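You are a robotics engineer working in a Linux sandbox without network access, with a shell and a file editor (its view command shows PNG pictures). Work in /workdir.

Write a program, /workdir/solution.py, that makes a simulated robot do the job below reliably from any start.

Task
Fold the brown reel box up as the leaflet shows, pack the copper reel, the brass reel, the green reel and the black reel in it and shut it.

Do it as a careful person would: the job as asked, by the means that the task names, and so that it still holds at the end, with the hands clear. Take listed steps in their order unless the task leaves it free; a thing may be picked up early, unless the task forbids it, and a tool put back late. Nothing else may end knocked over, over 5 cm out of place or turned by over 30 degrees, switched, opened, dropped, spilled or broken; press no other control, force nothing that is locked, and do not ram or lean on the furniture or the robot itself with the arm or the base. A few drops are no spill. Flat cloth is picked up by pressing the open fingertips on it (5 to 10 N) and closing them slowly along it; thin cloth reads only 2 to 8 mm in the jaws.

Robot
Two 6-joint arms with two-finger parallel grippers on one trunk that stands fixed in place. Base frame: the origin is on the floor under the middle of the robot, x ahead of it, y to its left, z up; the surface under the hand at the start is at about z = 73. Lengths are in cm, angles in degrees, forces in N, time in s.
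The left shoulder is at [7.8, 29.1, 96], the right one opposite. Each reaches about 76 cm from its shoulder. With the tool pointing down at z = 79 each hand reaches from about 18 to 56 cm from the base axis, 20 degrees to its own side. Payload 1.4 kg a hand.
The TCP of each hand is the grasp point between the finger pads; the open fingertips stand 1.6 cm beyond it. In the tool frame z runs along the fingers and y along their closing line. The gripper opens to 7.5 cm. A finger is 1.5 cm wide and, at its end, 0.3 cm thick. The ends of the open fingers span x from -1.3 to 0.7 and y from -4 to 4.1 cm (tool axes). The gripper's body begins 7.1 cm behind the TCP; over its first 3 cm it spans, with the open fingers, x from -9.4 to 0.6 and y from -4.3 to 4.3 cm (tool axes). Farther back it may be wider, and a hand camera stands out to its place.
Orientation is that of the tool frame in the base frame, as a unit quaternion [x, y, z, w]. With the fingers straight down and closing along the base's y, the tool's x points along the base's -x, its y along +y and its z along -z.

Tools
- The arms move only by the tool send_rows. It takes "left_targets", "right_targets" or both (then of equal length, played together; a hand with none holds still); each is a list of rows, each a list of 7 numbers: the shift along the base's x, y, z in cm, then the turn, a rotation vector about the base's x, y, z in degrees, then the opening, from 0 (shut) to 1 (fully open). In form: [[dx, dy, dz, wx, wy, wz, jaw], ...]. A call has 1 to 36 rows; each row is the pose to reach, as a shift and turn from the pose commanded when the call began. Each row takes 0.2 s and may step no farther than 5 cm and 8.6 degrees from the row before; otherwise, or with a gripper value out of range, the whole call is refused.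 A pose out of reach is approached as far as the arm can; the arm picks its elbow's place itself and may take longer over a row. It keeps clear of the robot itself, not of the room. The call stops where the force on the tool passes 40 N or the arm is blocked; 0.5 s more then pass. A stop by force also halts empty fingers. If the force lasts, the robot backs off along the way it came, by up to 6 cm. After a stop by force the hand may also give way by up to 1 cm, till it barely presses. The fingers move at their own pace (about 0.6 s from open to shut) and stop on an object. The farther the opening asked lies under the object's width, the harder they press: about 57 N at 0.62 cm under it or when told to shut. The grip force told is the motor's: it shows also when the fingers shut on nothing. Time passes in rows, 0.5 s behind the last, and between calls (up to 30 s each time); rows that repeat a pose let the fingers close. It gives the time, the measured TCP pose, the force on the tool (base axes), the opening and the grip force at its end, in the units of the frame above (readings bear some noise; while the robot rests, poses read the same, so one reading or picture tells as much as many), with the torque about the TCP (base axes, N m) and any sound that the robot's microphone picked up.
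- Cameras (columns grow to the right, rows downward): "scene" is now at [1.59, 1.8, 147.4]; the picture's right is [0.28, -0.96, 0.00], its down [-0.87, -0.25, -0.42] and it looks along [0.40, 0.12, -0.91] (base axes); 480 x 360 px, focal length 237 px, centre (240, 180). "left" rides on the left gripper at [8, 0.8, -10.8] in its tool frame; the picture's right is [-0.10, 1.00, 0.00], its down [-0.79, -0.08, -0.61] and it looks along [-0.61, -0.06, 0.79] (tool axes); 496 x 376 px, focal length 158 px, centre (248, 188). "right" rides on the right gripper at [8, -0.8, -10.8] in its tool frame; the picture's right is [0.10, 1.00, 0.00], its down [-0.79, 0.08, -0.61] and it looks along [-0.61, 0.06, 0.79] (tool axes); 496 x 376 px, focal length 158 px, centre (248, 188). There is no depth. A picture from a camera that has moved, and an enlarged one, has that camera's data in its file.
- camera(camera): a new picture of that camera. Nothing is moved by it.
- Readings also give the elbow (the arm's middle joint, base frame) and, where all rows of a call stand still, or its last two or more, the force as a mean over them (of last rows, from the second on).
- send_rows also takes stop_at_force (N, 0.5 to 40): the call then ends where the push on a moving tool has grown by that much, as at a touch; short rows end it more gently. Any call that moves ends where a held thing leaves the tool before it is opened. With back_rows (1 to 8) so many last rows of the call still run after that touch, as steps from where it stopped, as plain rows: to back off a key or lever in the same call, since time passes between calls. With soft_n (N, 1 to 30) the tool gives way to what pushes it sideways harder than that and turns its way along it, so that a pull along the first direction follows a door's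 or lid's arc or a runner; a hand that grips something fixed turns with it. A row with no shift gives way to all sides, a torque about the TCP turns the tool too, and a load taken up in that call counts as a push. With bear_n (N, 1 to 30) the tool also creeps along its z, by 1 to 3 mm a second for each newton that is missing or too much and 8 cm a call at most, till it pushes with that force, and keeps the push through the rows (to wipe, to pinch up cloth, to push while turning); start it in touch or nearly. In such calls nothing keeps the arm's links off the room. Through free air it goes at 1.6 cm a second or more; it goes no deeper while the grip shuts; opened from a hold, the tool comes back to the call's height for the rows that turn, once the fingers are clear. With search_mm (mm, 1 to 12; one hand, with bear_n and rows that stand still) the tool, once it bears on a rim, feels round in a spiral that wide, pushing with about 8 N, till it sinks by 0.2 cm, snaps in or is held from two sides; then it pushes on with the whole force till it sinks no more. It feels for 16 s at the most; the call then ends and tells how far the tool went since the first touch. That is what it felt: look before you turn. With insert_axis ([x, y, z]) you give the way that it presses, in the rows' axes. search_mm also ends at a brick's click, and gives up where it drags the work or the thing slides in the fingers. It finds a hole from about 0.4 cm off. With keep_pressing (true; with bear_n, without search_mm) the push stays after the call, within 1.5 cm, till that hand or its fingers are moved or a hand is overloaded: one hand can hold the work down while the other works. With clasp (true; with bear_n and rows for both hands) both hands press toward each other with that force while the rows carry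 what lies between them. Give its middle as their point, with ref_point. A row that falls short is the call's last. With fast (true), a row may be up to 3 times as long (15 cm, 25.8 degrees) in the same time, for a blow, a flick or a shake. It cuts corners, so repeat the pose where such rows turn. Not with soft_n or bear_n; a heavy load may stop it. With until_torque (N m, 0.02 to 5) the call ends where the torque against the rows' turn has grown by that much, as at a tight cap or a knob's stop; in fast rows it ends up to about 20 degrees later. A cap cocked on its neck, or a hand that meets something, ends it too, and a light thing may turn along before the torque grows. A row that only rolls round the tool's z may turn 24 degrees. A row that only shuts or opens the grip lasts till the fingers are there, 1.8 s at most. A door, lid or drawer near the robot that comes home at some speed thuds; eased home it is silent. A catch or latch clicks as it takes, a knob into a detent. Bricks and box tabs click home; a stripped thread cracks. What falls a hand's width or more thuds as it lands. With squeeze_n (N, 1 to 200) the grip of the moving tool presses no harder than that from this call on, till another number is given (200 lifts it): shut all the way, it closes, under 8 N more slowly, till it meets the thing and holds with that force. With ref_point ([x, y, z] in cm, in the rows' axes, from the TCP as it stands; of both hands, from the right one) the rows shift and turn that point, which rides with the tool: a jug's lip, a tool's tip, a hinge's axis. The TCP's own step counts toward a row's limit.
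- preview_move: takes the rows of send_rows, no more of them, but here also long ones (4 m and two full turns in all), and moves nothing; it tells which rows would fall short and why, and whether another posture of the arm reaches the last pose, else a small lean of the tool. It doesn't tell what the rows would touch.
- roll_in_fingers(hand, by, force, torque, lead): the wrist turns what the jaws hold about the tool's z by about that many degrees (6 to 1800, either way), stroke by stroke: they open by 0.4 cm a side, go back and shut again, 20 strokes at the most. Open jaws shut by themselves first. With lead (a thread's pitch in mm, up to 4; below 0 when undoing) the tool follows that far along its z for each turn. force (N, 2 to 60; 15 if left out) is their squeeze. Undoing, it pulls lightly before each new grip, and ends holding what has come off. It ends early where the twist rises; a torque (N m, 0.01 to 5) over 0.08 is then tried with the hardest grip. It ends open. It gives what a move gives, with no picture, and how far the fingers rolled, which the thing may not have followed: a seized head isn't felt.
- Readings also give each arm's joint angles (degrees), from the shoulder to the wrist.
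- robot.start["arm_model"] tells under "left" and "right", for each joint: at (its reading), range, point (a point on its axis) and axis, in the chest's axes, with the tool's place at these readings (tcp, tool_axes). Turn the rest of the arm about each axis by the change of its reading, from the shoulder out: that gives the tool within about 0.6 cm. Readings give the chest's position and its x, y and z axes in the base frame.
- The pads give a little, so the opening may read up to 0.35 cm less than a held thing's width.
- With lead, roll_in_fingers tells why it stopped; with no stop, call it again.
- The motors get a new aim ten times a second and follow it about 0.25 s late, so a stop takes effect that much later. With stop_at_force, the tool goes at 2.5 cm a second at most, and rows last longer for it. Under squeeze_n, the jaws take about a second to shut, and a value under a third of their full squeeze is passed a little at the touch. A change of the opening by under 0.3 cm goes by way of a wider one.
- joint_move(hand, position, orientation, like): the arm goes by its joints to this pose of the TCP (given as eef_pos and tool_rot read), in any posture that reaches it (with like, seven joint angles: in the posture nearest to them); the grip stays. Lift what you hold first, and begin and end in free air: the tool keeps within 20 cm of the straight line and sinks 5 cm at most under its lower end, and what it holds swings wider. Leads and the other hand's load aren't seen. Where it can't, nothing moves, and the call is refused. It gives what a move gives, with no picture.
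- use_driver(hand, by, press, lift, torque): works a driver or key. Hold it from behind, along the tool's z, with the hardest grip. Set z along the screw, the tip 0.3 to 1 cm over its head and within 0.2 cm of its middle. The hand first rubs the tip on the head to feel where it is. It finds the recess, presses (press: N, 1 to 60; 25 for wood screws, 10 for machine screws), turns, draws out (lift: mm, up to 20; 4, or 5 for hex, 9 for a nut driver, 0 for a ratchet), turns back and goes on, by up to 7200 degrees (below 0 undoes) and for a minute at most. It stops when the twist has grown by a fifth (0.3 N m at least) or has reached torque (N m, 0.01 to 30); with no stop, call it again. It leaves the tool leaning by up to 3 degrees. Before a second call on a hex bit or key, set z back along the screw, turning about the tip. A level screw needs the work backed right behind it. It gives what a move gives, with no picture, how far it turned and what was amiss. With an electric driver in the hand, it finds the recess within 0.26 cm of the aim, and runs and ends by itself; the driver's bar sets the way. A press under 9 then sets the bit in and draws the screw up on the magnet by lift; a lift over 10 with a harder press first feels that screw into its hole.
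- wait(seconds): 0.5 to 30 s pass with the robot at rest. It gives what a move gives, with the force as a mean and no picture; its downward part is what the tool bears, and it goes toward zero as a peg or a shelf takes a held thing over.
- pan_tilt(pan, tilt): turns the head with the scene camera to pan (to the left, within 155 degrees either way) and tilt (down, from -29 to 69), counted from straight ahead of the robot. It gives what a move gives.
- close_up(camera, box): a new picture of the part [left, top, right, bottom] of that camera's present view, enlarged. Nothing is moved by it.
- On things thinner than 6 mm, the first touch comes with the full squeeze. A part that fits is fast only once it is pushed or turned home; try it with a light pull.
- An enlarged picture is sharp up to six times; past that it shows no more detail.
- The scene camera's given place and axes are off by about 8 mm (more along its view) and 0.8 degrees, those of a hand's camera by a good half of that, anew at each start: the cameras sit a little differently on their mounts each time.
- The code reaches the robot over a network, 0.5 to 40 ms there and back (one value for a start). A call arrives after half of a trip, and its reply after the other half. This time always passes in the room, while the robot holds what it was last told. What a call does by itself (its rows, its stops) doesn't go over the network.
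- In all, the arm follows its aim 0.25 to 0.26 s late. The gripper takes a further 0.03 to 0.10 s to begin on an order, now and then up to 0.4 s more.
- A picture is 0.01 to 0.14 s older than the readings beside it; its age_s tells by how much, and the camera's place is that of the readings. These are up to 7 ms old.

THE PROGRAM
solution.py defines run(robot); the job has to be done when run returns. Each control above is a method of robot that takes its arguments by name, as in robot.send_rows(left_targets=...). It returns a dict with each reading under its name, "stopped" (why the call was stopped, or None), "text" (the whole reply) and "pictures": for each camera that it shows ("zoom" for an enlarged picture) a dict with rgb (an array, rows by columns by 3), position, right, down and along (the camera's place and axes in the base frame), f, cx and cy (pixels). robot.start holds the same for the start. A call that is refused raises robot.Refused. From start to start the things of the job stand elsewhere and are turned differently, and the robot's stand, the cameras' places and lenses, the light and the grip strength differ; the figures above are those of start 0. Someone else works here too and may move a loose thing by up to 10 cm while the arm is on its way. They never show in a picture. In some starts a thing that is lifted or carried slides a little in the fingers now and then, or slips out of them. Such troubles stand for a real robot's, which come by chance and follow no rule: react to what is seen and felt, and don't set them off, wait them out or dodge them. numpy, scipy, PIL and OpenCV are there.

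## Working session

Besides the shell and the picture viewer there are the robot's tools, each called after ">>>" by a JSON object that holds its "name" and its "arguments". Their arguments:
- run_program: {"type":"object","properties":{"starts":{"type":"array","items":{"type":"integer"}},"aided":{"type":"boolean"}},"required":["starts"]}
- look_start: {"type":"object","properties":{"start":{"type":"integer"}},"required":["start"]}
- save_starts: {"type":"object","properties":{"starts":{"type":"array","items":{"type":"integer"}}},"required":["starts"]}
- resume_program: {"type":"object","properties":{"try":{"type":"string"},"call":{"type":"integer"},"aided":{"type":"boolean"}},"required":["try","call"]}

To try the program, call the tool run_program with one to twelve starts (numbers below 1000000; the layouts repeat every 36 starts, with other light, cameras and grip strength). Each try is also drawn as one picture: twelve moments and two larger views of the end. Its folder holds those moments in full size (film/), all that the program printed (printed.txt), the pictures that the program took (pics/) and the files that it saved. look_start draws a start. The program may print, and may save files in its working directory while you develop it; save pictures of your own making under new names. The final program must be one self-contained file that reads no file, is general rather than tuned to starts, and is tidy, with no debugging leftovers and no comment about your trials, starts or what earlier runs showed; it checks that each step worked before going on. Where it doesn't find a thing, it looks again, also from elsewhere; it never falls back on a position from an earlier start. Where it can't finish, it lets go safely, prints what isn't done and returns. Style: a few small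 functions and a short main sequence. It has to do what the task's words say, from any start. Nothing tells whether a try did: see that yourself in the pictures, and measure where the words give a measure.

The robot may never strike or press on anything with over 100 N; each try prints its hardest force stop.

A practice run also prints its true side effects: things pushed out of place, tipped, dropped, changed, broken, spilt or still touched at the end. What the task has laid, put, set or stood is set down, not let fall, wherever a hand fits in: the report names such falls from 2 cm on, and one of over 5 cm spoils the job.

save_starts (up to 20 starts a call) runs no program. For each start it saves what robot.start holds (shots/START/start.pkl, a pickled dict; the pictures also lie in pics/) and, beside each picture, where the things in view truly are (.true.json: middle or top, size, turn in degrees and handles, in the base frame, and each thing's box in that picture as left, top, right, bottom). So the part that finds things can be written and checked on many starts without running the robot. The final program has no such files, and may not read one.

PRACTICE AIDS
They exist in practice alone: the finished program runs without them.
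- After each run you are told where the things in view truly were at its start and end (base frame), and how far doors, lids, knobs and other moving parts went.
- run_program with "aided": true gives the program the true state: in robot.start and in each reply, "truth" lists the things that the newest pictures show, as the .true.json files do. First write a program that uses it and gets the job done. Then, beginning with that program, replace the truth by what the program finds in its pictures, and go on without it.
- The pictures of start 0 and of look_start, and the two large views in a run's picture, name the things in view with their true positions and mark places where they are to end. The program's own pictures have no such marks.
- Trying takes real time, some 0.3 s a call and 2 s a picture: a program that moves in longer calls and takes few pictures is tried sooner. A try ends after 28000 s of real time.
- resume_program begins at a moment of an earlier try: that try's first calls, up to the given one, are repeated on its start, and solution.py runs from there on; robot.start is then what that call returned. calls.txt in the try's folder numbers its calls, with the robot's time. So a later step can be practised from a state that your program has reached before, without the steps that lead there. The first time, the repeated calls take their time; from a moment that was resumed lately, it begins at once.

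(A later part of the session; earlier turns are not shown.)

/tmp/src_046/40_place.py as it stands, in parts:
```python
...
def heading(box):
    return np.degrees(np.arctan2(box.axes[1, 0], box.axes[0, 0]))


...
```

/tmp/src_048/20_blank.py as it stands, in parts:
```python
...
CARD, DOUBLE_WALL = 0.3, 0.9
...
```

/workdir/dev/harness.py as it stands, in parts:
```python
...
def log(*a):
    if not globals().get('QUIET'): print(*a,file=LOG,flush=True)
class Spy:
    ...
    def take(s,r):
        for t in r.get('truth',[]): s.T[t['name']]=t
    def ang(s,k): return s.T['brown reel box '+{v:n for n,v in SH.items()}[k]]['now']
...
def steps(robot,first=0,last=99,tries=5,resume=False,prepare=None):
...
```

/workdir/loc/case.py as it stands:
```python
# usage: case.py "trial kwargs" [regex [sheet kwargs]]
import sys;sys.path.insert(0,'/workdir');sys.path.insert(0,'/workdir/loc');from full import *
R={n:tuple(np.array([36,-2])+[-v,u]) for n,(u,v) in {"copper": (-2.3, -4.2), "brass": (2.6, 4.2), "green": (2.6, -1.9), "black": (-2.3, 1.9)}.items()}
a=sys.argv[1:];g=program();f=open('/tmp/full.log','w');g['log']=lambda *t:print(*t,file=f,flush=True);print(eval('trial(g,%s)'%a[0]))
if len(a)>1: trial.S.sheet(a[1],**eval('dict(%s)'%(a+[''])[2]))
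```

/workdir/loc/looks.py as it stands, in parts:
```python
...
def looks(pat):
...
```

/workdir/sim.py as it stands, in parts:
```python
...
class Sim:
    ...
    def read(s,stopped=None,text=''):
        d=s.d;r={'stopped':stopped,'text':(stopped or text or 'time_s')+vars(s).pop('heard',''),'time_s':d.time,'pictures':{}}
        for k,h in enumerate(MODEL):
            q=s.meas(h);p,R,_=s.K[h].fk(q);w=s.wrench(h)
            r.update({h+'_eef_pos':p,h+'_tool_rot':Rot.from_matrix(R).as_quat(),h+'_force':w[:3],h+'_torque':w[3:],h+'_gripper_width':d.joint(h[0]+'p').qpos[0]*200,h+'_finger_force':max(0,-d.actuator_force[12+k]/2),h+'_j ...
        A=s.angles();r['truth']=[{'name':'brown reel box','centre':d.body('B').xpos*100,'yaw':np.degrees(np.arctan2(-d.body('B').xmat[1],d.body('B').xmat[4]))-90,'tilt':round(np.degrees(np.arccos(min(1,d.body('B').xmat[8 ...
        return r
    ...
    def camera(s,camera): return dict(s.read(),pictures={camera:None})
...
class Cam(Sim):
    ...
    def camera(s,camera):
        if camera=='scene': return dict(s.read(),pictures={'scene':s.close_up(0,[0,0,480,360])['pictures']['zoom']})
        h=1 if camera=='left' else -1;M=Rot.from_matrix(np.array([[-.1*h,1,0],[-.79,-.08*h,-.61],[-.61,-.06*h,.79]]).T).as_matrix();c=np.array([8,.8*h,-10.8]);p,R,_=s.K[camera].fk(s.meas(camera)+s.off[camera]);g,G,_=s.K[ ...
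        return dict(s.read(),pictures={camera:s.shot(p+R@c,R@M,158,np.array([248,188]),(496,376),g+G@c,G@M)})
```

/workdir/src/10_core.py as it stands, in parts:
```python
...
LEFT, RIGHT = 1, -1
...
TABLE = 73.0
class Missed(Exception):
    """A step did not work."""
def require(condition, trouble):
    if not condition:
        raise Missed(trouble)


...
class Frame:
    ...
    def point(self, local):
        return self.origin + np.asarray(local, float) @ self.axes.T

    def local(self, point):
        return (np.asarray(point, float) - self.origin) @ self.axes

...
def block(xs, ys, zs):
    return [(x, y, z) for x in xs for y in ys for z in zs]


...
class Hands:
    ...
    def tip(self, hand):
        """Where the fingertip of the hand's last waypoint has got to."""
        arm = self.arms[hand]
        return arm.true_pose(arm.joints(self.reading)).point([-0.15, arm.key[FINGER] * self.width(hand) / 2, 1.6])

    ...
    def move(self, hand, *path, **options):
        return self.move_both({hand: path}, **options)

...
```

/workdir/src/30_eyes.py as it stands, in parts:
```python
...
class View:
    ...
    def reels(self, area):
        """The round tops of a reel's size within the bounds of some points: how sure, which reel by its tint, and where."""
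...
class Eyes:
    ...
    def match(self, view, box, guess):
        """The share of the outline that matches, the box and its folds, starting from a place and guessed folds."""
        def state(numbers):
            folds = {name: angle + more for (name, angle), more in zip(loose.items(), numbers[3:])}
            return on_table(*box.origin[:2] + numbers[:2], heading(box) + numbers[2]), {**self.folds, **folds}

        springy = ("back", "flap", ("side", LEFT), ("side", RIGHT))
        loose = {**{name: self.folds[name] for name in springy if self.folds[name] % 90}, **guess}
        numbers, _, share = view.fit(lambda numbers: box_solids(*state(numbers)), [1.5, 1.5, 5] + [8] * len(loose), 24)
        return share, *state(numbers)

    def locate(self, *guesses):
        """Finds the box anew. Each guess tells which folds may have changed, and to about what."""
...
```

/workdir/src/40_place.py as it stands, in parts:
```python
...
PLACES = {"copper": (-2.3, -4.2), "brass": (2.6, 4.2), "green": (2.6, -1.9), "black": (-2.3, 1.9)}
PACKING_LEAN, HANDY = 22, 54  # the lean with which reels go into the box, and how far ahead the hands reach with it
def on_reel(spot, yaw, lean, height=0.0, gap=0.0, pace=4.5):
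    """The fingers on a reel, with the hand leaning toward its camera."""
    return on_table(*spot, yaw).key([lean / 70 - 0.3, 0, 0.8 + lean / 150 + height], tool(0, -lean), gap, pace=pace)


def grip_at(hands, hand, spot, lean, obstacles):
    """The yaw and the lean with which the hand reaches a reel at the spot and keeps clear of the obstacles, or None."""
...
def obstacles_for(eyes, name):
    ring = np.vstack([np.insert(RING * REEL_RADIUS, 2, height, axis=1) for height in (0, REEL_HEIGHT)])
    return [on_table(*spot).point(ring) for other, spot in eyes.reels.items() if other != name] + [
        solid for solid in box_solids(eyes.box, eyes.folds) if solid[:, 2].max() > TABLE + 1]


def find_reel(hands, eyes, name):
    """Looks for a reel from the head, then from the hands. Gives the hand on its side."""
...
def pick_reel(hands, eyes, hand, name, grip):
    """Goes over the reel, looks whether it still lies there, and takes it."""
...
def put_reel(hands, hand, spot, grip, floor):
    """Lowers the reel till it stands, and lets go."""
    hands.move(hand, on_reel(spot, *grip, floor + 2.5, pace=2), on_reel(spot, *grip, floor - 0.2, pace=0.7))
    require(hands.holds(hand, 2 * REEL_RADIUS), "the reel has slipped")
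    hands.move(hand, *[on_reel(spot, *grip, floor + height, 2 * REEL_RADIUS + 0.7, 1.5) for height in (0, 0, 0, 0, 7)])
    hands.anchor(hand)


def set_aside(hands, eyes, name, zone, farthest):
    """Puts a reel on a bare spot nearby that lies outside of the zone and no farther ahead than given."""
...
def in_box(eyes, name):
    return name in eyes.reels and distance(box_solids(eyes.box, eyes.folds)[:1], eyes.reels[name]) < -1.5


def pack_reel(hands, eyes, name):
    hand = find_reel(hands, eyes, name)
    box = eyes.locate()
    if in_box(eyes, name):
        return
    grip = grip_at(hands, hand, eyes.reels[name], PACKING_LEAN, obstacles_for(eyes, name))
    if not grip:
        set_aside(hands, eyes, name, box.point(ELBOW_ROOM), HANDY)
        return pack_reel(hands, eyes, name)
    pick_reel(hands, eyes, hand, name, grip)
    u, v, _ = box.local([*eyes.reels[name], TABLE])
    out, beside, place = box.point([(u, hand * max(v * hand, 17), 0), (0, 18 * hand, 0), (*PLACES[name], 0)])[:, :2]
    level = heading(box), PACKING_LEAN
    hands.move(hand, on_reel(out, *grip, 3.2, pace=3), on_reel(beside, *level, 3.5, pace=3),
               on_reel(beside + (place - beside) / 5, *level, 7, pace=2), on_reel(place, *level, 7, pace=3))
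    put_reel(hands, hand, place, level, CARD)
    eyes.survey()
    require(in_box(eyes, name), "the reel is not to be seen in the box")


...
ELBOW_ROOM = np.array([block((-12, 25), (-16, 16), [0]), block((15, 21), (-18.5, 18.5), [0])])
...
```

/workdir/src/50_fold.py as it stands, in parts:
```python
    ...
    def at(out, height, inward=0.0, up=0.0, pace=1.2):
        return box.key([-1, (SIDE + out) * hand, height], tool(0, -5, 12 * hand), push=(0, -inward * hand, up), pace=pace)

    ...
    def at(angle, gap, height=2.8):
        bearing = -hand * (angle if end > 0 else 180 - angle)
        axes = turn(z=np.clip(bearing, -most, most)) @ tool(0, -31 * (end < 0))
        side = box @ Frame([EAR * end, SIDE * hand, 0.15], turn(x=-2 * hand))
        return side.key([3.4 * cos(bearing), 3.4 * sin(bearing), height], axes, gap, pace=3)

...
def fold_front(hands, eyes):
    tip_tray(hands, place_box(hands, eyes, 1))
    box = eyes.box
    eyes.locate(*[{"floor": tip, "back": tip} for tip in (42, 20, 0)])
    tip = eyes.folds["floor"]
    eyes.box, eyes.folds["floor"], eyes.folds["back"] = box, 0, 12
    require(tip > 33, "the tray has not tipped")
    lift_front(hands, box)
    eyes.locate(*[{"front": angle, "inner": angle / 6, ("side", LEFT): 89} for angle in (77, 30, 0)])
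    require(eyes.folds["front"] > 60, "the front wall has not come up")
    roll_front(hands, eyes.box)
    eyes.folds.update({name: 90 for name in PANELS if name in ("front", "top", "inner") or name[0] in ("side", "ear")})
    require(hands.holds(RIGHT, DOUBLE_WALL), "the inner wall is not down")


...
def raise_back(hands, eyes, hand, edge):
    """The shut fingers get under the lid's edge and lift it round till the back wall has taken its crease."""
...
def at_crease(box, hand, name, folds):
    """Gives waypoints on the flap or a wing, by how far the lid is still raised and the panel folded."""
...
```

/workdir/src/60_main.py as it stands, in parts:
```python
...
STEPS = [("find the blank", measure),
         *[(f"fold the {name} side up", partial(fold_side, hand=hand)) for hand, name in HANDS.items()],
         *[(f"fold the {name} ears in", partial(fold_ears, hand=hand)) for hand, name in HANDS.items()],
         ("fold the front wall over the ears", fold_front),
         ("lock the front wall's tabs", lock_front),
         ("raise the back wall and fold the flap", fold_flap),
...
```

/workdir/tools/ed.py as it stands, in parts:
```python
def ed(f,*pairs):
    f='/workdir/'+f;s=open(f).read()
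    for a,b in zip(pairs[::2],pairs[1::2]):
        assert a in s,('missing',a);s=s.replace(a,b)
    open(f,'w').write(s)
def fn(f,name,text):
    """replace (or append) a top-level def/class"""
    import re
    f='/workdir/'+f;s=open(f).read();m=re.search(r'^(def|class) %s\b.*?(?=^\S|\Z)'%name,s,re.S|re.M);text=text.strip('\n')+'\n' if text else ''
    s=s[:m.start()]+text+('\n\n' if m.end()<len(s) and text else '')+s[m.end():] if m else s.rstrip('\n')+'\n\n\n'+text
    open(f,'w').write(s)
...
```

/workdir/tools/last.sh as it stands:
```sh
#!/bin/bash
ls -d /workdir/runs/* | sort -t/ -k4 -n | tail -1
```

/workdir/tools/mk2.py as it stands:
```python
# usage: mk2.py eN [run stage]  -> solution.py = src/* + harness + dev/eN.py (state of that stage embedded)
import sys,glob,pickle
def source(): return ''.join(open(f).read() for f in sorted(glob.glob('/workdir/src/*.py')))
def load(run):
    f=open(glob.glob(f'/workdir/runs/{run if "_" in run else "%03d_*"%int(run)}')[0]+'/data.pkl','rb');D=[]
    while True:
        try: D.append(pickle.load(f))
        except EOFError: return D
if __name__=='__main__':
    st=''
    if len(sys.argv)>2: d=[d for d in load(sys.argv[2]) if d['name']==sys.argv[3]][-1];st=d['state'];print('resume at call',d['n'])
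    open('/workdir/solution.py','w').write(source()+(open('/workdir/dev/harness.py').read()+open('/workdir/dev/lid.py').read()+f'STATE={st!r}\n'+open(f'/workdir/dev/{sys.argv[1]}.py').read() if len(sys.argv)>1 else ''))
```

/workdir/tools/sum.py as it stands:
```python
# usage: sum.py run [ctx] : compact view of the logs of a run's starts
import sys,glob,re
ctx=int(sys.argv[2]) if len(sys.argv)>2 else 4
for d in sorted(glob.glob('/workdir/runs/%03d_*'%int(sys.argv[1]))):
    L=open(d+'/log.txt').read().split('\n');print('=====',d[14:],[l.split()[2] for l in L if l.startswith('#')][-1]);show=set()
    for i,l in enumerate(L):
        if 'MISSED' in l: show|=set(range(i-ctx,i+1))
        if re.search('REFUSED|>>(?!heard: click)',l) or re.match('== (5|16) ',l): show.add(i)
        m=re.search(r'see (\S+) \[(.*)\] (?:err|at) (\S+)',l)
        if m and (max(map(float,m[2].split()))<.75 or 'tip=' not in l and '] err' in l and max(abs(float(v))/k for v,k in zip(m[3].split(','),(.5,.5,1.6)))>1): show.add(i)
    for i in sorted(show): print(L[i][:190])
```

```bash
cd /workdir; grep -nE "_(cam|stalk|body|motor|m5)[:=]" /tmp/full.log | cut -c1-200 | head -5; grep -h "grip_panel" runs/05[12]_*/log.txt | cut -c1-150 | awk 'NR%2' | head -24
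```

```text
162:#161 raise_back.26 t=118 |r e0.7,-0.3,-0.5 F12 w-0.05 FW:l_tipn=57 IW:l_tipp=57 LID:r_tipn=4 FL:l_m5=2
163:#162 raise_back(w) t=120 FW:l_tipn=57 IW:l_tipp=57 LID:r_tipn=4 FL:l_m5=2
#130 grip_panel t=262 box(31.1,-4.1,0.1;1/0) LID=6 FL=44 |l e0.2,-0.4,0.4 F4 w0.18/59 
#148 grip_panel t=294 LID=1 |l e0.6,2.1,-0.9 F2 w5.94 >>stopped in row 12 (left hand): the force on the tool passed its limit at 40 N  
#201 grip_panel t=381 LID=11 FL=43 |l e0.4,-0.4,0.6 F4 w0.19/53 
#218 grip_panel t=416 LID=3 |r e0.5,-1.5,-1.5 F1 w6.47 >>stopped in row 13 (right hand): the force on the tool passed its limit at 40 N  
#136 grip_panel t=276 LID=8 FL=44 |l e0.6,-0.5,0.5 F5 w0.19/58 
#153 grip_panel t=311 LID=2 RW=38 |r F2 w0.22/59 
#146 grip_panel t=291 LID=-0 LW=37 |l e0.5,0.2,0.3 F4 w0.25/57 
#145 grip_panel t=283 box(31.5,-3.5,0.1;1/1) LID=5 FL=44 |l e0.3,-0.3,0.6 F4 w0.18/60 
#162 grip_panel t=318 LID=3 RW=37 |r F3 w0.21/60 
#146 grip_panel t=294 LID=4 |l e0.9,1.8,-1.3 F1 w5.95 >>stopped in row 18 (left hand): the force on the tool passed its limit at 40 N  
#173 grip_panel t=346 LID=4 RW=37 |r F2 w0.19/59 
#142 grip_panel t=294 LID=5 |l e-0.2,0.0,-0.5 F3 w0.01 
#162 grip_panel t=322 LID=13 FL=42 |l e0.2,-0.5,0.2 F4 w0.20/55 
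#179 grip_panel t=358 LID=4 RW=37 |r F3 w0.21/55 
#160 grip_panel t=326 LID=5 |l e-0.1,0.2,-0.5 F3 w0.01 
#193 grip_panel t=380 box(31.0,4.9,0.1;1/0) LID=13 FL=42 |l F4 w0.16/59 
#210 grip_panel t=416 LID=4 RW=38 |r F2 w0.22/59 
#160 grip_panel t=331 LID=13 |l F4 w0.00 
#139 grip_panel t=285 LID=3 |l F6 w0.01 
#171 grip_panel t=358 LID=6 |l e-0.2,0.2,-0.6 F2 w0.00 
#154 grip_panel t=317 LID=3 |l e-0.2,0.0,-0.6 F3 w0.02 
#139 grip_panel t=284 LID=6 |l e-0.2,0.0,-0.4 F5 w0.00 
#171 grip_panel t=356 LID=8 |l F5 w0.00 
```

```bash
cd /workdir; PYTHONPATH=tools python3 - <<'E'
from ed import *
ed('src/50_fold.py','''    require(eyes.folds["front"] > 60, "the front wall has not come up")
''','''    raised = eyes.folds["front"]
    eyes.folds.update(front=0.6 * raised, inner=0)
    require(raised > 60, "the front wall has not come up")
''')
ed('src/30_eyes.py','springy = ("back", "flap",','springy = ("front", "back", "flap",')
fn('src/40_place.py','pack_reel','''def carry_in(hands, eyes, hand, name, grip):
    """Takes a reel to its place in the box, low over the table for most of the way."""
    pick_reel(hands, eyes, hand, name, grip)
    u, v, _ = eyes.box.local([*eyes.reels[name], TABLE])
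    out, beside, place = eyes.box.point([(u, hand * max(v * hand, 17), 0), (0, 18 * hand, 0), (*PLACES[name], 0)])[:, :2]
    level = heading(eyes.box), PACKING_LEAN
    hands.move(hand, on_reel(out, *grip, 3.2, pace=3), on_reel(beside, *level, 3.5, pace=3),
               on_reel(beside + (place - beside) / 5, *level, 7, pace=2), on_reel(place, *level, 7, pace=3))
    put_reel(hands, hand, place, level, CARD)


def pack_reel(hands, eyes, name):
    """Goes on till the reel is seen in the box; one that lies awkwardly is first put where it is handy."""
    for _ in range(4):
        hand, box = find_reel(hands, eyes, name), eyes.locate()
        if in_box(eyes, name):
            return
        grip = grip_at(hands, hand, eyes.reels[name], PACKING_LEAN, obstacles_for(eyes, name))
        if grip:
            carry_in(hands, eyes, hand, name, grip)
        else:
            set_aside(hands, eyes, name, box.point(ELBOW_ROOM), HANDY)
    raise Missed("the reel is not to be seen in the box")
''')
E
(TRIES=1 timeout 200 python3 loc/full.py 0:4 11 16); echo; python3 loc/case.py "1,5,7,box=(36,-3.6,9),more=dict(FW=47,WT=7),tries=2"; grep -E "see|MISSED" /tmp/full.log | cut -c1-150; python3 tools/mk2.py all
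```

```text
0:okt114 | 1:okt113 | 2:okt114 | 3:okt114 | 
1:okt39
   see place_box [1.] err 0.0,0.0,0.0 FW=45/46 LS=81/81 RS=81/81
   see place_box [1.] err 0.0,0.0,-0.0 FW=46/46 LS=82/83 RS=81/82
   see fold_front [1.   0.49 0.4 ] err -2.0,-0.3,-0.0 FW=47/46 BW=46/45 LS=81/83 RS=81/82 tip=45
   see fold_front [0.97 0.6  0.8 ] err -0.0,-0.1,0.1 FW=77/81 BW=18/18 LS=75/89
   see hold_front [1.] err -0.1,0.0,-0.1 BW=20/18
   see lock_front [1.] err -0.0,0.1,-0.2 BW=19/18
```

>>> {"name": "run_program", "arguments": {"starts": [37,38,39,41], "aided": true}}

```text
start 37: the program ran to its end; ended at 465 s after 237 calls; force stops 0; side effects: none; picture: runs/055_start37/film.png
truly, at the start (base frame, cm): brown reel box middle [34.8, -6.3, 73.1], turned -92.0 degrees; copper reel middle [27.8, -29.1, 74.0], turned -62.0 degrees; brown reel box inside top [35.0, -6.3, 73.3], turned -92.0 degrees; brass reel middle [39.2, 15.6, 74.0], turned -68.0 degrees; green reel middle [38.9, -30.7, 74.0], turned -145.0 degrees; black reel middle [53.7, 18.6, 74.0], turned -95.0 degrees; brown reel box right side middle [34.4, -18.0, 73.1], turned to 0.0 degrees (shut 90.0, open 0.0); brown reel box right front ear middle [25.2, -17.7, 73.1], turned to -0.0 degrees (shut 90.0, open 0.0); brown reel box right back ear middle [43.6, -18.3, 73.1], turned to 0.0 degrees (shut 90.0, open 0.0); brown reel box right lid wing middle [52.7, -17.5, 73.1], turned to 0.0 degrees (shut 90.0, open 0.0); brown reel box front wall middle [25.6, -6.0, 73.1], turned to -0.0 degrees (shut 90.0, open 0.0); brown reel box back wall middle [44.0, -6.6, 73.1], turned to -0.0 degrees (shut 90.0, open 0.0); brown reel box wall top middle [22.7, -5.9, 73.1], turned to -0.0 degrees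 (shut 90.0, open 0.0); slide block middle [48.0, -43.5, 73.8], turned 0.0 degrees; brown reel box inner wall middle [19.8, -5.8, 73.1], turned to -0.0 degrees (shut 90.0, open 0.0); brown reel box lid middle [52.7, -6.9, 73.1], turned to -0.0 degrees (shut 90.0, open 0.0)
truly, at the end (base frame, cm): black reel middle [34.1, -4.9, 74.3], turned 2.0 degrees; wire guide middle [33.5, -67.5, 74.8], turned -90.0 degrees; slide block middle [48.0, -43.5, 73.8], turned 0.0 degrees; clamp bar middle [26.5, -72.0, 73.6], turned 0.0 degrees; wire guide middle [33.5, -73.0, 74.8], turned -90.0 degrees; axle pin middle [34.4, -79.5, 76.3], turned -90.0 degrees; axle pin middle [38.2, -79.5, 76.3], turned -90.0 degrees; steel thumb nut middle [26.5, -80.5, 73.7], turned -90.0 degrees; axle pin middle [42.0, -79.5, 76.3], turned -90.0 degrees; pin rack middle [42.0, -79.5, 74.3], turned -90.0 degrees; axle pin middle [45.8, -79.5, 76.3], turned -90.0 degrees; axle pin middle [49.6, -79.5, 76.3], turned -90.0 degrees; grooved roller middle [33.0, -87.5, 73.7], turned -90.0 degrees; brown reel box wall top middle [37.0, -9.0, 78.3], turned to 78.1 degrees (shut 90.0, open 0.0); grooved roller middle [41.6, -87.5, 73.7], turned -90.0 degrees; brown reel box front wall middle [37.0, -9.3, 75.7], turned to 89.6 degrees (shut 90.0, open 0.0)
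truly, parts that move: brown reel box right side turns from 90 (shut) to 0 (open) degrees: 0 at the start, 0 to 145 on the way, 88.8 at the end; brown reel box right front ear turns from 90 (shut) to 0 (open) degrees: -0 at the start, -24 to 143.4 on the way, 89.6 at the end; brown reel box right back ear turns from 90 (shut) to 0 (open) degrees: 0 at the start, -23.9 to 151.2 on the way, 89.6 at the end; brown reel box right lid wing turns from 90 (shut) to 0 (open) degrees: 0 at the start, 0 to 165.6 on the way, 89.6 at the end; brown reel box front wall turns from 90 (shut) to 0 (open) degrees: -0 at the start, -0 to 90.3 on the way, 89.6 at the end; brown reel box back wall turns from 90 (shut) to 0 (open) degrees: -0 at the start, -4.3 to 90.5 on the way, 87.5 at the end; brown reel box wall top turns from 90 (shut) to 0 (open) degrees: -0 at the start, -0 to 80.8 on the way, 78.1 at the end; brown reel box inner wall turns from 90 (shut) to 0 (open) degrees: -0 at the start, -0 to 109.6 on the way, 101 at the end
True []

start 38: the program ran to its end; ended at 371 s after 180 calls; force stops 0; side effects: none; picture: runs/055_start38/film.png
truly, at the start (base frame, cm): brown reel box middle [40.5, -13.8, 73.1], turned -62.0 degrees; copper reel middle [37.1, -37.6, 74.0], turned 97.0 degrees; brown reel box inside top [40.6, -13.7, 73.3], turned -62.0 degrees; brass reel middle [40.4, 14.5, 74.0], turned 12.0 degrees; green reel middle [48.2, -37.4, 74.0], turned -89.0 degrees; black reel middle [29.8, 12.8, 74.0], turned -148.0 degrees; brown reel box left side middle [35.0, -3.5, 73.1], turned to 0.0 degrees (shut 90.0, open 0.0); brown reel box left front ear middle [26.8, -7.8, 73.1], turned to -0.0 degrees (shut 90.0, open 0.0); brown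 reel box left back ear middle [43.1, 0.8, 73.1], turned to 0.0 degrees (shut 90.0, open 0.0); brown reel box inner wall middle [27.3, -20.9, 73.1], turned to -0.0 degrees (shut 90.0, open 0.0); brown reel box wall top middle [29.8, -19.5, 73.1], turned to -0.0 degrees (shut 90.0, open 0.0); brown reel box front wall middle [32.3, -18.2, 73.1], turned to -0.0 degrees (shut 90.0, open 0.0); brown reel box right front ear middle [37.8, -28.5, 73.1], turned to -0.0 degrees (shut 90.0, open 0.0); brown reel box left lid wing middle [51.6, 4.1, 73.1], turned to 0.0 degrees (shut 90.0, open 0.0); brown reel box back wall middle [48.6, -9.5, 73.1], turned to -0.0 degrees (shut 90.0, open 0.0); brown reel box right side middle [46.0, -24.2, 73.1], turned to 0.0 degrees (shut 90.0, open 0.0)
truly, at the end (base frame, cm): brown reel box middle [31.0, -3.9, 73.1], turned -89.0 degrees; copper reel middle [37.1, -37.6, 74.0], turned 97.0 degrees; brown reel box inside top [31.2, -3.9, 73.3], turned -89.0 degrees; brass reel middle [40.4, 14.5, 74.0], turned 12.0 degrees; green reel middle [48.2, -37.4, 74.0], turned -89.0 degrees; black reel middle [63.7, 13.2, 74.0], turned -100.0 degrees; brown reel box right side middle [31.1, -13.1, 75.7], turned to 88.8 degrees (shut 90.0, open 0.0); brown reel box right lid wing middle [46.0, -14.3, 81.2], turned to 0.3 degrees (shut 90.0, open 0.0); brown reel box right front ear middle [24.7, -10.3, 75.8], turned to 89.6 degrees (shut 90.0, open 0.0); brown reel box right back ear middle [37.5, -10.2, 75.8], turned to 87.9 degrees (shut 90.0, open 0.0); brown reel box wall top middle [24.6, -4.0, 78.3], turned to 78.7 degrees (shut 90.0, open 0.0); brown reel box left side middle [30.9, 5.3, 75.7], turned to 89.4 degrees (shut 90.0, open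 0.0); brown reel box left lid wing middle [45.7, 6.9, 81.3], turned to 1.5 degrees (shut 90.0, open 0.0); brown reel box inner wall middle [25.0, -4.0, 75.9], turned to 100.4 degrees (shut 90.0, open 0.0); brown reel box front wall middle [24.3, -4.0, 75.7], turned to 89.6 degrees (shut 90.0, open 0.0); slide block middle [48.0, -48.5, 73.8], turned 0.0 degrees
truly, parts that move: brown reel box left side turns from 90 (shut) to 0 (open) degrees: 0 at the start, -0.1 to 142.9 on the way, 89.4 at the end; brown reel box left front ear turns from 90 (shut) to 0 (open) degrees: -0 at the start, -18.4 to 137.6 on the way, 89.6 at the end; brown reel box left back ear turns from 90 (shut) to 0 (open) degrees: 0 at the start, -18.4 to 152.8 on the way, 89 at the end; brown reel box inner wall turns from 90 (shut) to 0 (open) degrees: -0 at the start, -0 to 111.3 on the way, 100.4 at the end; brown reel box wall top turns from 90 (shut) to 0 (open) degrees: -0 at the start, -0 to 81.6 on the way, 78.7 at the end; brown reel box front wall turns from 90 (shut) to 0 (open) degrees: -0 at the start, -0 to 90.3 on the way, 89.6 at the end; brown reel box right front ear turns from 90 (shut) to 0 (open) degrees: -0 at the start, -12.2 to 139.2 on the way, 89.6 at the end; brown reel box left lid wing turns from 90 (shut) to 0 (open) degrees: 0 at the start, 0 to 6.7 on the way, 1.5 at the end
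False ['7:the panel is not in the jaws', '7:the panel is not in the jaws', '7:the panel is not in the jaws']

start 39: the program ran to its end; ended at 378 s after 187 calls; force stops 1, the hardest at 40 N; side effects: none; picture: runs/055_start39/film.png
truly, at the start (base frame, cm): brown reel box middle [31.1, -3.9, 73.1], turned -94.0 degrees; copper reel middle [40.0, -21.5, 74.0], turned -14.0 degrees; brown reel box inside top [31.3, -3.9, 73.3], turned -94.0 degrees; brass reel middle [38.0, 17.5, 74.0], turned 109.0 degrees; green reel middle [30.8, -31.6, 74.0], turned 67.0 degrees; black reel middle [52.1, 18.5, 74.0], turned -72.0 degrees; brown reel box left side middle [32.0, 7.8, 73.1], turned to 0.0 degrees (shut 90.0, open 0.0); brown reel box left back ear middle [41.1, 7.2, 73.1], turned to 0.0 degrees (shut 90.0, open 0.0); brown reel box left front ear middle [22.7, 8.4, 73.1], turned to -0.0 degrees (shut 90.0, open 0.0); brown reel box back wall middle [40.3, -4.5, 73.1], turned to -0.0 degrees (shut 90.0, open 0.0); brown reel box right side middle [30.3, -15.6, 73.1], turned to 0.0 degrees (shut 90.0, open 0.0); brown reel box front wall middle [21.9, -3.2, 73.1], turned to -0.0 degrees (shut 90.0, open 0.0); brown reel box right back ear middle [39.5, -16.2, 73.1], turned to 0.0 degrees (shut 90.0, open 0.0); brown reel box wall top middle [19.1, -3.0, 73.1], turned to -0.0 degrees (shut 90.0, open 0.0); brown reel box left lid wing middle [50.1, 5.4, 73.1], turned to 0.0 degrees (shut 90.0, open 0.0); brown reel box right front ear middle [21.1, -14.9, 73.1], turned to -0.0 degrees (shut 90.0, open 0.0)
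truly, at the end (base frame, cm): brown reel box middle [30.5, -2.9, 73.1], turned -88.0 degrees; copper reel middle [40.2, -29.4, 74.0], turned -14.0 degrees; brown reel box inside top [30.6, -2.9, 73.3], turned -88.0 degrees; brass reel middle [38.0, 17.5, 74.0], turned 109.0 degrees; green reel middle [30.8, -31.6, 74.0], turned 67.0 degrees; black reel middle [52.1, 18.5, 74.0], turned -72.0 degrees; brown reel box right side middle [30.8, -12.0, 75.7], turned to 89.7 degrees (shut 90.0, open 0.0); slide block middle [43.0, -38.5, 73.8], turned 0.0 degrees; brown reel box right front ear middle [24.3, -9.3, 75.7], turned to 89.6 degrees (shut 90.0, open 0.0); brown reel box right back ear middle [37.1, -9.0, 75.7], turned to 89.0 degrees (shut 90.0, open 0.0); brown reel box left side middle [30.1, 6.2, 75.7], turned to 90.3 degrees (shut 90.0, open 0.0); brown reel box wall top middle [24.1, -3.1, 78.3], turned to 79.9 degrees (shut 90.0, open 0.0); brown reel box right lid wing middle [48.6, -12.9, 76.5], turned to 0.5 degrees (shut 90.0, open 0.0); brown reel box inner wall middle [24.5, -3.1, 75.9], turned to 99.2 degrees (shut 90.0, open 0.0); brown reel box front wall middle [23.8, -3.1, 75.7], turned to 89.5 degrees (shut 90.0, open 0.0); brown reel box left front ear middle [23.9, 3.1, 75.7], turned to 89.6 degrees (shut 90.0, open 0.0)
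truly, parts that move: brown reel box left side turns from 90 (shut) to 0 (open) degrees: 0 at the start, 0 to 146.3 on the way, 90.3 at the end; brown reel box left back ear turns from 90 (shut) to 0 (open) degrees: 0 at the start, -27.7 to 152.6 on the way, 88.9 at the end; brown reel box left front ear turns from 90 (shut) to 0 (open) degrees: -0 at the start, -27.8 to 142.9 on the way, 89.6 at the end; brown reel box back wall turns from 90 (shut) to 0 (open) degrees: -0 at the start, -7.2 to 44.3 on the way, 16.6 at the end; brown reel box right side turns from 90 (shut) to 0 (open) degrees: 0 at the start, 0 to 149.2 on the way, 89.7 at the end; brown reel box front wall turns from 90 (shut) to 0 (open) degrees: -0 at the start, -0 to 90.3 on the way, 89.5 at the end; brown reel box right back ear turns from 90 (shut) to 0 (open) degrees: 0 at the start, -37.3 to 152.6 on the way, 89 at the end; brown reel box wall top turns from 90 (shut) to 0 (open) degrees: -0 at the start, -0 to 83 on the way, 79.9 at the end
False ['7:the panel is not in the jaws', '7:the panel is not in the jaws', '7:stopped in row 7 (left hand)']

start 41: the program ran to its end; ended at 526 s after 270 calls; force stops 1, the hardest at 40 N; side effects: none; picture: runs/055_start41/film.png
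truly, at the start (base frame, cm): brown reel box middle [41.9, -16.9, 73.1], turned -102.0 degrees; copper reel middle [39.0, -39.4, 74.0], turned 65.0 degrees; brown reel box inside top [42.1, -16.9, 73.3], turned -102.0 degrees; brass reel middle [40.5, 11.3, 74.0], turned -147.0 degrees; green reel middle [55.1, -35.7, 74.0], turned -66.0 degrees; black reel middle [65.2, 13.7, 74.0], turned -25.0 degrees; brown reel box right front ear middle [30.4, -26.5, 73.1], turned to -0.0 degrees (shut 90.0, open 0.0); brown reel box right side middle [39.5, -28.4, 73.1], turned to 0.0 degrees (shut 90.0, open 0.0); brown reel box front wall middle [32.9, -15.0, 73.1], turned to -0.0 degrees (shut 90.0, open 0.0); brown reel box wall top middle [30.1, -14.4, 73.1], turned to -0.0 degrees (shut 90.0, open 0.0); brown reel box inner wall middle [27.3, -13.8, 73.1], turned to -0.0 degrees (shut 90.0, open 0.0); brown reel box right back ear middle [48.5, -30.3, 73.1], turned to 0.0 degrees (shut 90.0, open 0.0); brown reel box back wall middle [50.9, -18.8, 73.1], turned to -0.0 degrees (shut 90.0, open 0.0); brown reel box left front ear middle [35.3, -3.6, 73.1], turned to -0.0 degrees (shut 90.0, open 0.0); brown reel box left side middle [44.3, -5.4, 73.1], turned to 0.0 degrees (shut 90.0, open 0.0); brown reel box right lid wing middle [57.5, -31.0, 73.1], turned to 0.0 degrees (shut 90.0, open 0.0)
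truly, at the end (base frame, cm): brown reel box middle [36.3, -3.0, 73.1], turned 7.0 degrees; brass reel middle [31.5, -0.4, 74.3], turned -50.0 degrees; green reel middle [38.2, 0.3, 74.3], turned 30.0 degrees; black reel middle [34.2, -5.2, 74.3], turned 72.0 degrees; wire guide middle [38.5, -72.5, 74.8], turned -90.0 degrees; slide block middle [53.0, -48.5, 73.8], turned 0.0 degrees; clamp bar middle [31.5, -77.0, 73.6], turned 0.0 degrees; wire guide middle [38.5, -78.0, 74.8], turned -90.0 degrees; axle pin middle [39.4, -84.5, 76.3], turned -90.0 degrees; steel thumb nut middle [31.5, -85.5, 73.7], turned -90.0 degrees; axle pin middle [43.2, -84.5, 76.3], turned -90.0 degrees; axle pin middle [47.0, -84.5, 76.3], turned -90.0 degrees; pin rack middle [47.0, -84.5, 74.3], turned -90.0 degrees; brown reel box wall top middle [37.1, -9.3, 78.3], turned to 79.5 degrees (shut 90.0, open 0.0); axle pin middle [50.8, -84.5, 76.3], turned -90.0 degrees; brown reel box front wall middle [37.1, -9.6, 75.7], turned to 89.6 degrees (shut 90.0, open 0.0)
truly, parts that move: brown reel box right front ear turns from 90 (shut) to 0 (open) degrees: -0 at the start, -31.3 to 143.6 on the way, 89.6 at the end; brown reel box right side turns from 90 (shut) to 0 (open) degrees: 0 at the start, 0 to 147.6 on the way, 89.4 at the end; brown reel box front wall turns from 90 (shut) to 0 (open) degrees: -0 at the start, -0 to 90.4 on the way, 89.6 at the end; brown reel box wall top turns from 90 (shut) to 0 (open) degrees: -0 at the start, -0 to 81 on the way, 79.5 at the end; brown reel box inner wall turns from 90 (shut) to 0 (open) degrees: -0 at the start, -0 to 110.1 on the way, 100.1 at the end; brown reel box right back ear turns from 90 (shut) to 0 (open) degrees: 0 at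 the start, -31.2 to 148 on the way, 89.4 at the end; brown reel box back wall turns from 90 (shut) to 0 (open) degrees: -0 at the start, -7.5 to 90.5 on the way, 87.5 at the end; brown reel box left front ear turns from 90 (shut) to 0 (open) degrees: -0 at the start, -23.7 to 138 on the way, 89.6 at the end
True ['1:stopped in row 11 (left hand']
```

```bash
cd /workdir; python3 tools/sum.py 55 3 | cut -c1-200
```

```text
===== 055_start37 t=464
== 5 (call 104) LS=82 LF=78 LB=89 RS=83 RF=78 RB=88 BW=-0 LID=0
== 16 (call 237) LS=89 LF=90 LB=90 RS=89 RF=90 RB=90 BW=88 LID=92 FW=90 WT=78 IW=101 LW=90 FL=87 RW=90
===== 055_start38 t=370
== 5 (call 115) LS=80 LF=75 LB=89 RS=79 RF=76 RB=88 BW=-1 LID=1
#140 raise_back t=282 BW=41 LW=2 |l F3 w0.00 
   see raise_back [0.82 0.81] err 0.4,0.1,-0.3 BW=45/41
#142 grip_panel t=286 LID=0 |l e-0.3,0.0,-0.6 F3 w0.00 
!!! MISSED raise the back wall and fold the flap the panel is not in the jaws
#156 raise_back t=317 BW=43 LW=2 |l F4 w0.02 
   see raise_back [0.9  0.86] err 0.0,0.2,-0.8 BW=44/43
#158 grip_panel t=322 LID=0 |l e-0.2,-0.1,-0.4 F4 w0.02 
!!! MISSED raise the back wall and fold the flap the panel is not in the jaws
#172 raise_back t=352 LW=2 |l F2 w0.00 
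   see raise_back [0.91 0.9 ] err 0.1,0.1,-0.6 BW=45/44
#174 grip_panel t=357 LID=0 |l e-0.2,0.1,-0.4 F5 w0.00 
!!! MISSED raise the back wall and fold the flap the panel is not in the jaws
===== 055_start39 t=378
== 5 (call 116) LS=83 LF=78 LB=89 RS=84 RF=77 RB=89 BW=-0 LID=0 FW=1
   see hold_front [0.72] err 0.1,-0.0,0.3 BW=18/16
   see lock_front [0.71] err 0.1,-0.0,0.6 BW=17/16
#141 raise_back t=282 BW=41 LW=2 |l F4 w0.00 
   see raise_back [0.83 0.83] err 0.1,-0.1,0.5 BW=44/41
#143 grip_panel t=287 LID=0 |l e-0.7,-0.0,-1.1 F1 w0.00 
!!! MISSED raise the back wall and fold the flap the panel is not in the jaws
#158 raise_back t=318 BW=44 LW=2 |l F5 w0.00 
   see raise_back [0.84 0.79] err -0.1,-0.0,0.2 BW=45/44
#160 grip_panel t=323 LID=-0 |l F3 w0.00 
!!! MISSED raise the back wall and fold the flap the panel is not in the jaws
   see raise_back [0.82 0.8 ] err -0.1,-0.0,0.6 BW=46/44
#176 grip_panel t=358 LID=4 FL=39 |l e0.6,-0.4,0.7 F4 w0.18/53 
#177 fold_flap t=360 LID=-0 FL=101 |l e0.8,-0.3,-12.3 F1 w0.18/53 >>stopped in row 7 (left hand): the force on the tool passed its limit at 40 N  
!!! MISSED raise the back wall and fold the flap stopped in row 7 (left hand): the force on the tool passed its limit at 40 N (the readings are from after the stop); the commanded pose is no
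===== 055_start41 t=526
#49 start_side t=73 |l F10 w7.50 |r F1 w7.46 
#50 start_side t=75 box(33.9,-4.3,0.0;0/0) |l F22 w6.10/16 
#51 start_side t=79 box(34.0,-4.7,0.0;0/0) LS=11 |l e-0.5,1.1,0.7 F1 w4.68 >>stopped in row 11 (left hand): the force on the tool passed its limit at 40 N  
!!! MISSED fold the left side up stopped in row 11 (left hand): the force on the tool passed its limit at 40 N (the readings are from after the stop); the commanded pose is now the measured 
== 5 (call 125) LS=83 LF=75 LB=89 RS=84 RF=78 RB=86 BW=-0 FW=1 LID=0
== 16 (call 270) LS=89 LF=90 LB=90 RS=89 RF=90 RB=89 BW=88 FW=90 LID=93 WT=80 IW=100 LW=92 FL=86 RW=92
```

```bash
cd /workdir; sed -n '/^def raise_back/,/^def fold_wing/p' runs/051_start48/solution.py; grep -h -A1 -B1 "see raise_back" runs/051_*/log.txt runs/055_start{37,41}/log.txt| grep -v "^--" | cut -c1-130 | grep -B2 grip_panel | grep -v "^--"
```

```text
def raise_back(hands, eyes, hand, edge, most):
    """The shut fingers get under the lid's edge and lift it round till the back wall has taken its crease."""
    def at(angle, v, force=0.0, pace=2.0):
        tip = box.local(panel_frame(box, "lid", {"back": min(angle, 90), "lid": max(angle - 90, 0)}).point([19.5, v * hand, -0.4]))
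        push = force * np.array([-sin(angle), -hand * max(cos(angle), 0) / 2, cos(angle)])
        return box.key(tip, tool(0, 0, 54 * hand), push=push, pace=pace)

    box, v = hold_front(hands, eyes, -hand, 31), edge - 2.5
    hands.move(hand, at(40, edge + 4, pace=4), at(7, edge + 2, pace=4), at(7, v),
               *[at(angle, v, 3) for angle in np.linspace(20, most, 6)])
    hands.wait(2)
    hands.move(hand, at(90, v, pace=3), at(52, v, pace=3), at(52, edge + 3, pace=3))
    eyes.folds["lid"] = (most - 94) / 2
    eyes.locate({"back": 42}, {"back": 10})
    require(eyes.folds["back"] > 28, "the back wall has not come up")


def at_crease(box, hand, name, folds):
    """Gives waypoints on the flap or a wing, by how far the lid is still raised and the panel folded."""
    hinge, outward, slant = ([FLAP, 4 * hand, 0.15], 0, 42) if name == "flap" else ([18.4, WING * hand, 0.15], 90, 30)

    def at(raised, fold, gap, roll=None, radius=3.0, finger=0, force=0.0, down=0.0, pace=3.0):
        lid = panel_frame(box, "lid", {part: folds[part] * raised for part in ("back", "lid")})
        axes = turn(y=90 - (fold if roll is None else roll)) @ tool(-90 * hand, 0, slant * hand)
        push = (-force * sin(fold), 0, force * cos(fold) - down)
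        crease = lid @ Frame(hinge, turn(z=outward * hand))
        return crease.key([radius * cos(fold), 0, radius * sin(fold)], axes, gap, finger * hand, push, pace)

    return at


def grip_panel(hands, hand, at):
    hands.move(hand, at(1, 22, 6, 42, 7, pace=4.5), at(1, -15, 6, 38), at(1, 5, 2.5, 38), *[at(1, 38, 0)] * 2)


def fold_flap(hands, eyes):
    """Rolls the flap only just past square: its spring has to hold the lid shut."""
    raise_back(hands, eyes, LEFT, 13, 128)
    at = at_crease(eyes.box, LEFT, "flap", eyes.folds)
    grip_panel(hands, LEFT, at)
    require(hands.holds(LEFT, CARD), "the flap is not in the jaws")
    hands.move(LEFT, at(0.6, 70, 0), at(0.25, 90, 0, down=1), at(0, 103, 0, down=2), at(0.15, 85, 0), at(0.3, 70, 3, 80),
               at(0.3, 75, 5, 85, 10, pace=4))
    eyes.folds.update(back=16, lid=3, flap=50)


def fold_wing(hands, eyes, hand):
#128 raise_back t=257 BW=42 LW=2 |l F2 w0.02 
   see raise_back [0.89 0.88] err 0.2,-0.2,-0.1 BW=35/42
#130 grip_panel t=262 box(31.1,-4.1,0.1;1/0) LID=6 FL=44 |l e0.2,-0.4,0.4 F4 w0.18/59 
#199 raise_back t=376 BW=42 LW=2 |l F3 w0.01 
   see raise_back [0.84 0.84] err 0.1,-0.2,0.3 BW=37/42
#201 grip_panel t=381 LID=11 FL=43 |l e0.4,-0.4,0.6 F4 w0.19/53 
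#134 raise_back t=271 BW=42 LW=2 |l F3 w0.01 
   see raise_back [0.86 0.86] err -0.1,0.0,0.3 BW=35/42
#136 grip_panel t=276 LID=8 FL=44 |l e0.6,-0.5,0.5 F5 w0.19/58 
#140 raise_back t=278 BW=42 LW=2 |l F1 w0.00 
   see raise_back [0.86 0.86] err 0.3,-0.1,0.6 BW=36/42
#142 grip_panel t=282 LID=6 FL=45 |l e0.2,-0.4,0.5 F4 w0.20/56 
#143 raise_back t=278 BW=42 LW=2 |l F3 w0.00 
   see raise_back [0.73 0.73] err 0.2,0.0,-0.1 BW=36/42
#145 grip_panel t=283 box(31.5,-3.5,0.1;1/1) LID=5 FL=44 |l e0.3,-0.3,0.6 F4 w0.18/60 
#140 raise_back t=282 BW=42 LW=2 |l e-0.0,0.4,-0.2 F2 w0.00 
   see raise_back [0.89 0.89] err 0.2,-0.0,0.6 BW=36/42
#142 grip_panel t=287 LID=9 FL=44 |l e0.3,-0.3,0.4 F3 w0.18/59 
#129 raise_back t=258 BW=41 LW=2 |l F4 w0.00 
   see raise_back [0.89 0.88] err -0.2,-0.1,-0.2 BW=41/41
#131 grip_panel t=262 box(31.2,-3.7,0.0;0/0) LID=3 FL=40 |l e0.5,-0.3,0.8 F7 w0.19/56 
#150 raise_back t=304 BW=41 LW=2 |l F0 w0.00 
   see raise_back [0.94 0.91] err 0.0,-0.1,0.2 BW=43/41
#152 grip_panel t=308 box(31.5,-4.0,0.1;-1/1) LID=4 FL=38 |l F4 w0.21/59 
```

```bash
cd /workdir; sed -n '/^def at_crease/,/^def fold_wing/p' runs/052_start39/solution.py | sed -n '14,32p'; cat dev/lid.py | head -30; cat tools/mont.py; python3 - <<'E'
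import pickle
exec(open('loc/looks.py').read())
L=looks('055_start39');l=[x for x in L if x['tag']=='raise_back'][0]
for k,t in l['T'].items():
    if 'lid' in k or 'back wall' in k: print(t)
E
```

```text
def grip_panel(hands, hand, at):
    """The lower finger gets under the panel without touching the table, and the jaws shut."""
    under = at(1, 5, 5.5, 38, 3.2)
    under[2] = max(under[2], TABLE + 3)
    hands.move(hand, at(1, 22, 6, 42, 7, pace=4.5), under, at(1, 5, 2.5, 38), *[at(1, 38, 0)] * 2)
    require(hands.holds(hand, CARD), "the panel is not in the jaws")


def fold_flap(hands, eyes):
    """Rolls the flap only just past square: its spring has to hold the lid shut."""
    raise_back(hands, eyes, LEFT, 13, 128)
    at = at_crease(eyes.box, LEFT, "flap", eyes.folds)
    grip_panel(hands, LEFT, at)
    hands.move(LEFT, at(0.6, 70, 0), at(0.25, 90, 0, down=1), at(0, 103, 0, down=2), at(0.25, 80, 0), at(1.1, 45, 0),
               at(0.5, 60, 0), at(0.45, 65, 3, 75), at(0.45, 70, 5, 80, 10, pace=4))
    eyes.folds.update(back=16, lid=3, flap=50)


import sys,glob,cv2,numpy as np,subprocess,os
# usage: mont.py [run|last] [pattern] [cols] [width] [slice]
a=sys.argv[1:]+[None]*5
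run=subprocess.check_output('/workdir/tools/last.sh').decode().strip() if a[0] in(None,'last') else glob.glob('/workdir/runs/'+(a[0] if '_' in a[0] else f'{int(a[0]):03d}_*'))[0]
fs=[f for f in sorted(glob.glob(run+'/'+(a[1] or 'pics/*.png'))) if '/000_' not in f]
if a[4]: fs=eval('fs[%s]'%a[4]) if ':' in a[4] else [fs[int(i)] for i in a[4].split(',')]
cols=int(a[2] or 3);w=int(a[3] or 480);h=w*3//4
ims=[]
for f in fs:
    im=cv2.resize(cv2.imread(f),(w,h),interpolation=cv2.INTER_CUBIC if w>496 else cv2.INTER_AREA);cv2.putText(im,os.path.basename(f)[:-4],(3,14),0,.45,(0,255,255),1);ims.append(im)
while len(ims)%cols: ims.append(ims[0]*0)
cv2.imwrite('/workdir/pics/m.png',np.vstack([np.hstack(ims[i:i+cols]) for i in range(0,len(ims),cols)]))
{'name': 'brown reel box back wall', 'centre': [40.4, -3.6, 75.2], 'moves': 'turns', 'axis': [-0.01, -1.0, 0.0], 'pivot': [38.5, -3.6, 73.5], 'now': 40.9, 'shut_open': [90.0, 0.0]}
{'name': 'brown reel box left lid wing', 'centre': [47.1, 6.9, 81.4], 'handles': [[48.0, 8.5, 82.2]], 'moves': 'turns', 'axis': [0.73, -0.01, 0.68], 'pivot': [46.9, 5.0, 81.1], 'now': 1.5, 'shut_open': [90.0, 0.0]}
{'name': 'slide block', 'centre': [43.0, -38.5, 73.8], 'size': [9.0, 4.4, 1.6], 'yaw': 0.0, 'tilt': 0, 'foot_top_z': [73.0, 74.6]}
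{'name': 'brown reel box right lid wing', 'centre': [51.5, -15.3, 73.2], 'handles': [[52.7, -17.0, 73.2]], 'moves': 'turns', 'axis': [-1.0, 0.05, 0.0], 'pivot': [51.4, -13.4, 73.1], 'now': 0.5, 'shut_open': [90.0, 0.0]}
{'name': 'brown reel box lid', 'centre': [36.4, -3.6, 84.7], 'moves': 'turns', 'axis': [-0.01, -1.0, 0.0], 'pivot': [38.2, -3.6, 78.8], 'now': 13.9, 'shut_open': [90.0, 0.0]}
{'name': 'brown reel box lid flap', 'centre': [60.1, -5.2, 73.2], 'handles': [[61.4, -5.3, 73.2]], 'moves': 'turns', 'axis': [-0.05, -1.0, 0.0], 'pivot': [57.9, -5.1, 73.2], 'now': 0.2, 'shut_open': [90.0, 0.0]}
```

```bash
cd /workdir; cat > dev/e2.py <<'E'
def probe(H,E):
    raise_back(H,E,LEFT,13);at=at_crease(E.box,LEFT,"flap",E.folds);spy=H.robot
    for k in [at(1, 22, 6, 42, 7, pace=4.5),at(1,-10,5.5,38,3.2),at(1, 5, 2.5, 38),at(1,38,0)]:
        H.move(LEFT,k);spy.camera(camera='left');E.take('scene',k[:3]+np.array(block((-9,9),(-9,9),[0])));spy.camera(camera='right')
        log(k[:3],H.tip(LEFT),H.reading['left_joint angles'],spy.T['brown reel box lid flap'],spy.ang('BW'),spy.ang('LID'))
STEPS[7]=('probe',probe)
def run(robot): steps(robot,7,8,tries=1,resume=True)
E
python3 tools/mk2.py e2 055_start38 7
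```

```text
resume at call 135
```

>>> {"name": "resume_program", "arguments": {"try": "055_start38", "call": 135, "aided": true}}

```text
start 38: the program ran to its end; ended at 289 s after 23 calls; force stops 0; side effects: reel box front is still touched; reel box inner is still touched; reel box flap is still touched; picture: runs/056_start38/film.png
truly, at the start (base frame, cm): brown reel box middle [40.5, -13.8, 73.1], turned -62.0 degrees; copper reel middle [37.1, -37.6, 74.0], turned 97.0 degrees; brown reel box inside top [40.6, -13.7, 73.3], turned -62.0 degrees; brass reel middle [40.4, 14.5, 74.0], turned 12.0 degrees; green reel middle [48.2, -37.4, 74.0], turned -89.0 degrees; black reel middle [29.8, 12.8, 74.0], turned -148.0 degrees; brown reel box left side middle [35.0, -3.5, 73.1], turned to 0.0 degrees (shut 90.0, open 0.0); brown reel box left front ear middle [26.8, -7.8, 73.1], turned to -0.0 degrees (shut 90.0, open 0.0); brown reel box left back ear middle [43.1, 0.8, 73.1], turned to 0.0 degrees (shut 90.0, open 0.0); brown reel box inner wall middle [27.3, -20.9, 73.1], turned to -0.0 degrees (shut 90.0, open 0.0); brown reel box wall top middle [29.8, -19.5, 73.1], turned to -0.0 degrees (shut 90.0, open 0.0); brown reel box front wall middle [32.3, -18.2, 73.1], turned to -0.0 degrees (shut 90.0, open 0.0); brown reel box right front ear middle [37.8, -28.5, 73.1], turned to -0.0 degrees (shut 90.0, open 0.0); brown reel box left lid wing middle [51.6, 4.1, 73.1], turned to 0.0 degrees (shut 90.0, open 0.0); brown reel box back wall middle [48.6, -9.5, 73.1], turned to -0.0 degrees (shut 90.0, open 0.0); brown reel box right side middle [46.0, -24.2, 73.1], turned to 0.0 degrees (shut 90.0, open 0.0)
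truly, at the end (base frame, cm): brown reel box middle [32.0, -3.8, 73.3], turned -90.0 degrees; copper reel middle [37.1, -37.6, 74.0], turned 97.0 degrees; brown reel box inside top [32.2, -3.8, 73.5], turned -90.0 degrees; brass reel middle [40.4, 14.5, 74.0], turned 12.0 degrees; green reel middle [48.2, -37.4, 74.0], turned -89.0 degrees; black reel middle [63.7, 13.2, 74.0], turned -100.0 degrees; brown reel box front wall middle [25.2, -3.8, 75.7], turned to 89.6 degrees (shut 90.0, open 0.0); brown reel box inner wall middle [25.9, -3.8, 75.9], turned to 99.2 degrees (shut 90.0, open 0.0); brown reel box lid flap middle [50.4, -3.8, 88.6], turned to 37.0 degrees (shut 90.0, open 0.0); brown reel box wall top middle [25.5, -3.8, 78.3], turned to 81.3 degrees (shut 90.0, open 0.0); brown reel box right side middle [31.9, -13.0, 75.9], turned to 88.9 degrees (shut 90.0, open 0.0); brown reel box left lid wing middle [46.4, 6.8, 82.1], turned to 1.4 degrees (shut 90.0, open 0.0); brown reel box lid middle [46.2, -3.8, 81.8], turned to 3.5 degrees (shut 90.0, open 0.0); brown reel box right back ear middle [38.4, -10.1, 76.1], turned to 87.9 degrees (shut 90.0, open 0.0); brown reel box left side middle [31.9, 5.4, 75.9], turned to 89.4 degrees (shut 90.0, open 0.0); brown reel box back wall middle [40.4, -3.8, 75.3], turned to 44.1 degrees (shut 90.0, open 0.0)
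truly, parts that move: brown reel box left side turns from 90 (shut) to 0 (open) degrees: 0 at the start, -0.1 to 142.9 on the way, 89.4 at the end; brown reel box left front ear turns from 90 (shut) to 0 (open) degrees: -0 at the start, -18.4 to 137.6 on the way, 89.6 at the end; brown reel box left back ear turns from 90 (shut) to 0 (open) degrees: 0 at the start, -18.4 to 152.8 on the way, 89 at the end; brown reel box inner wall turns from 90 (shut) to 0 (open) degrees: -0 at the start, -0 to 111.3 on the way, 99.2 at the end; brown reel box wall top turns from 90 (shut) to 0 (open) degrees: -0 at the start, -0 to 81.7 on the way, 81.3 at the end; brown reel box front wall turns from 90 (shut) to 0 (open) degrees: -0 at the start, -0 to 90.3 on the way, 89.6 at the end; brown reel box right front ear turns from 90 (shut) to 0 (open) degrees: -0 at the start, -12.2 to 139.2 on the way, 89.6 at the end; brown reel box left lid wing turns from 90 (shut) to 0 (open) degrees: 0 at the start, 0 to 4.2 on the way, 1.4 at the end
```

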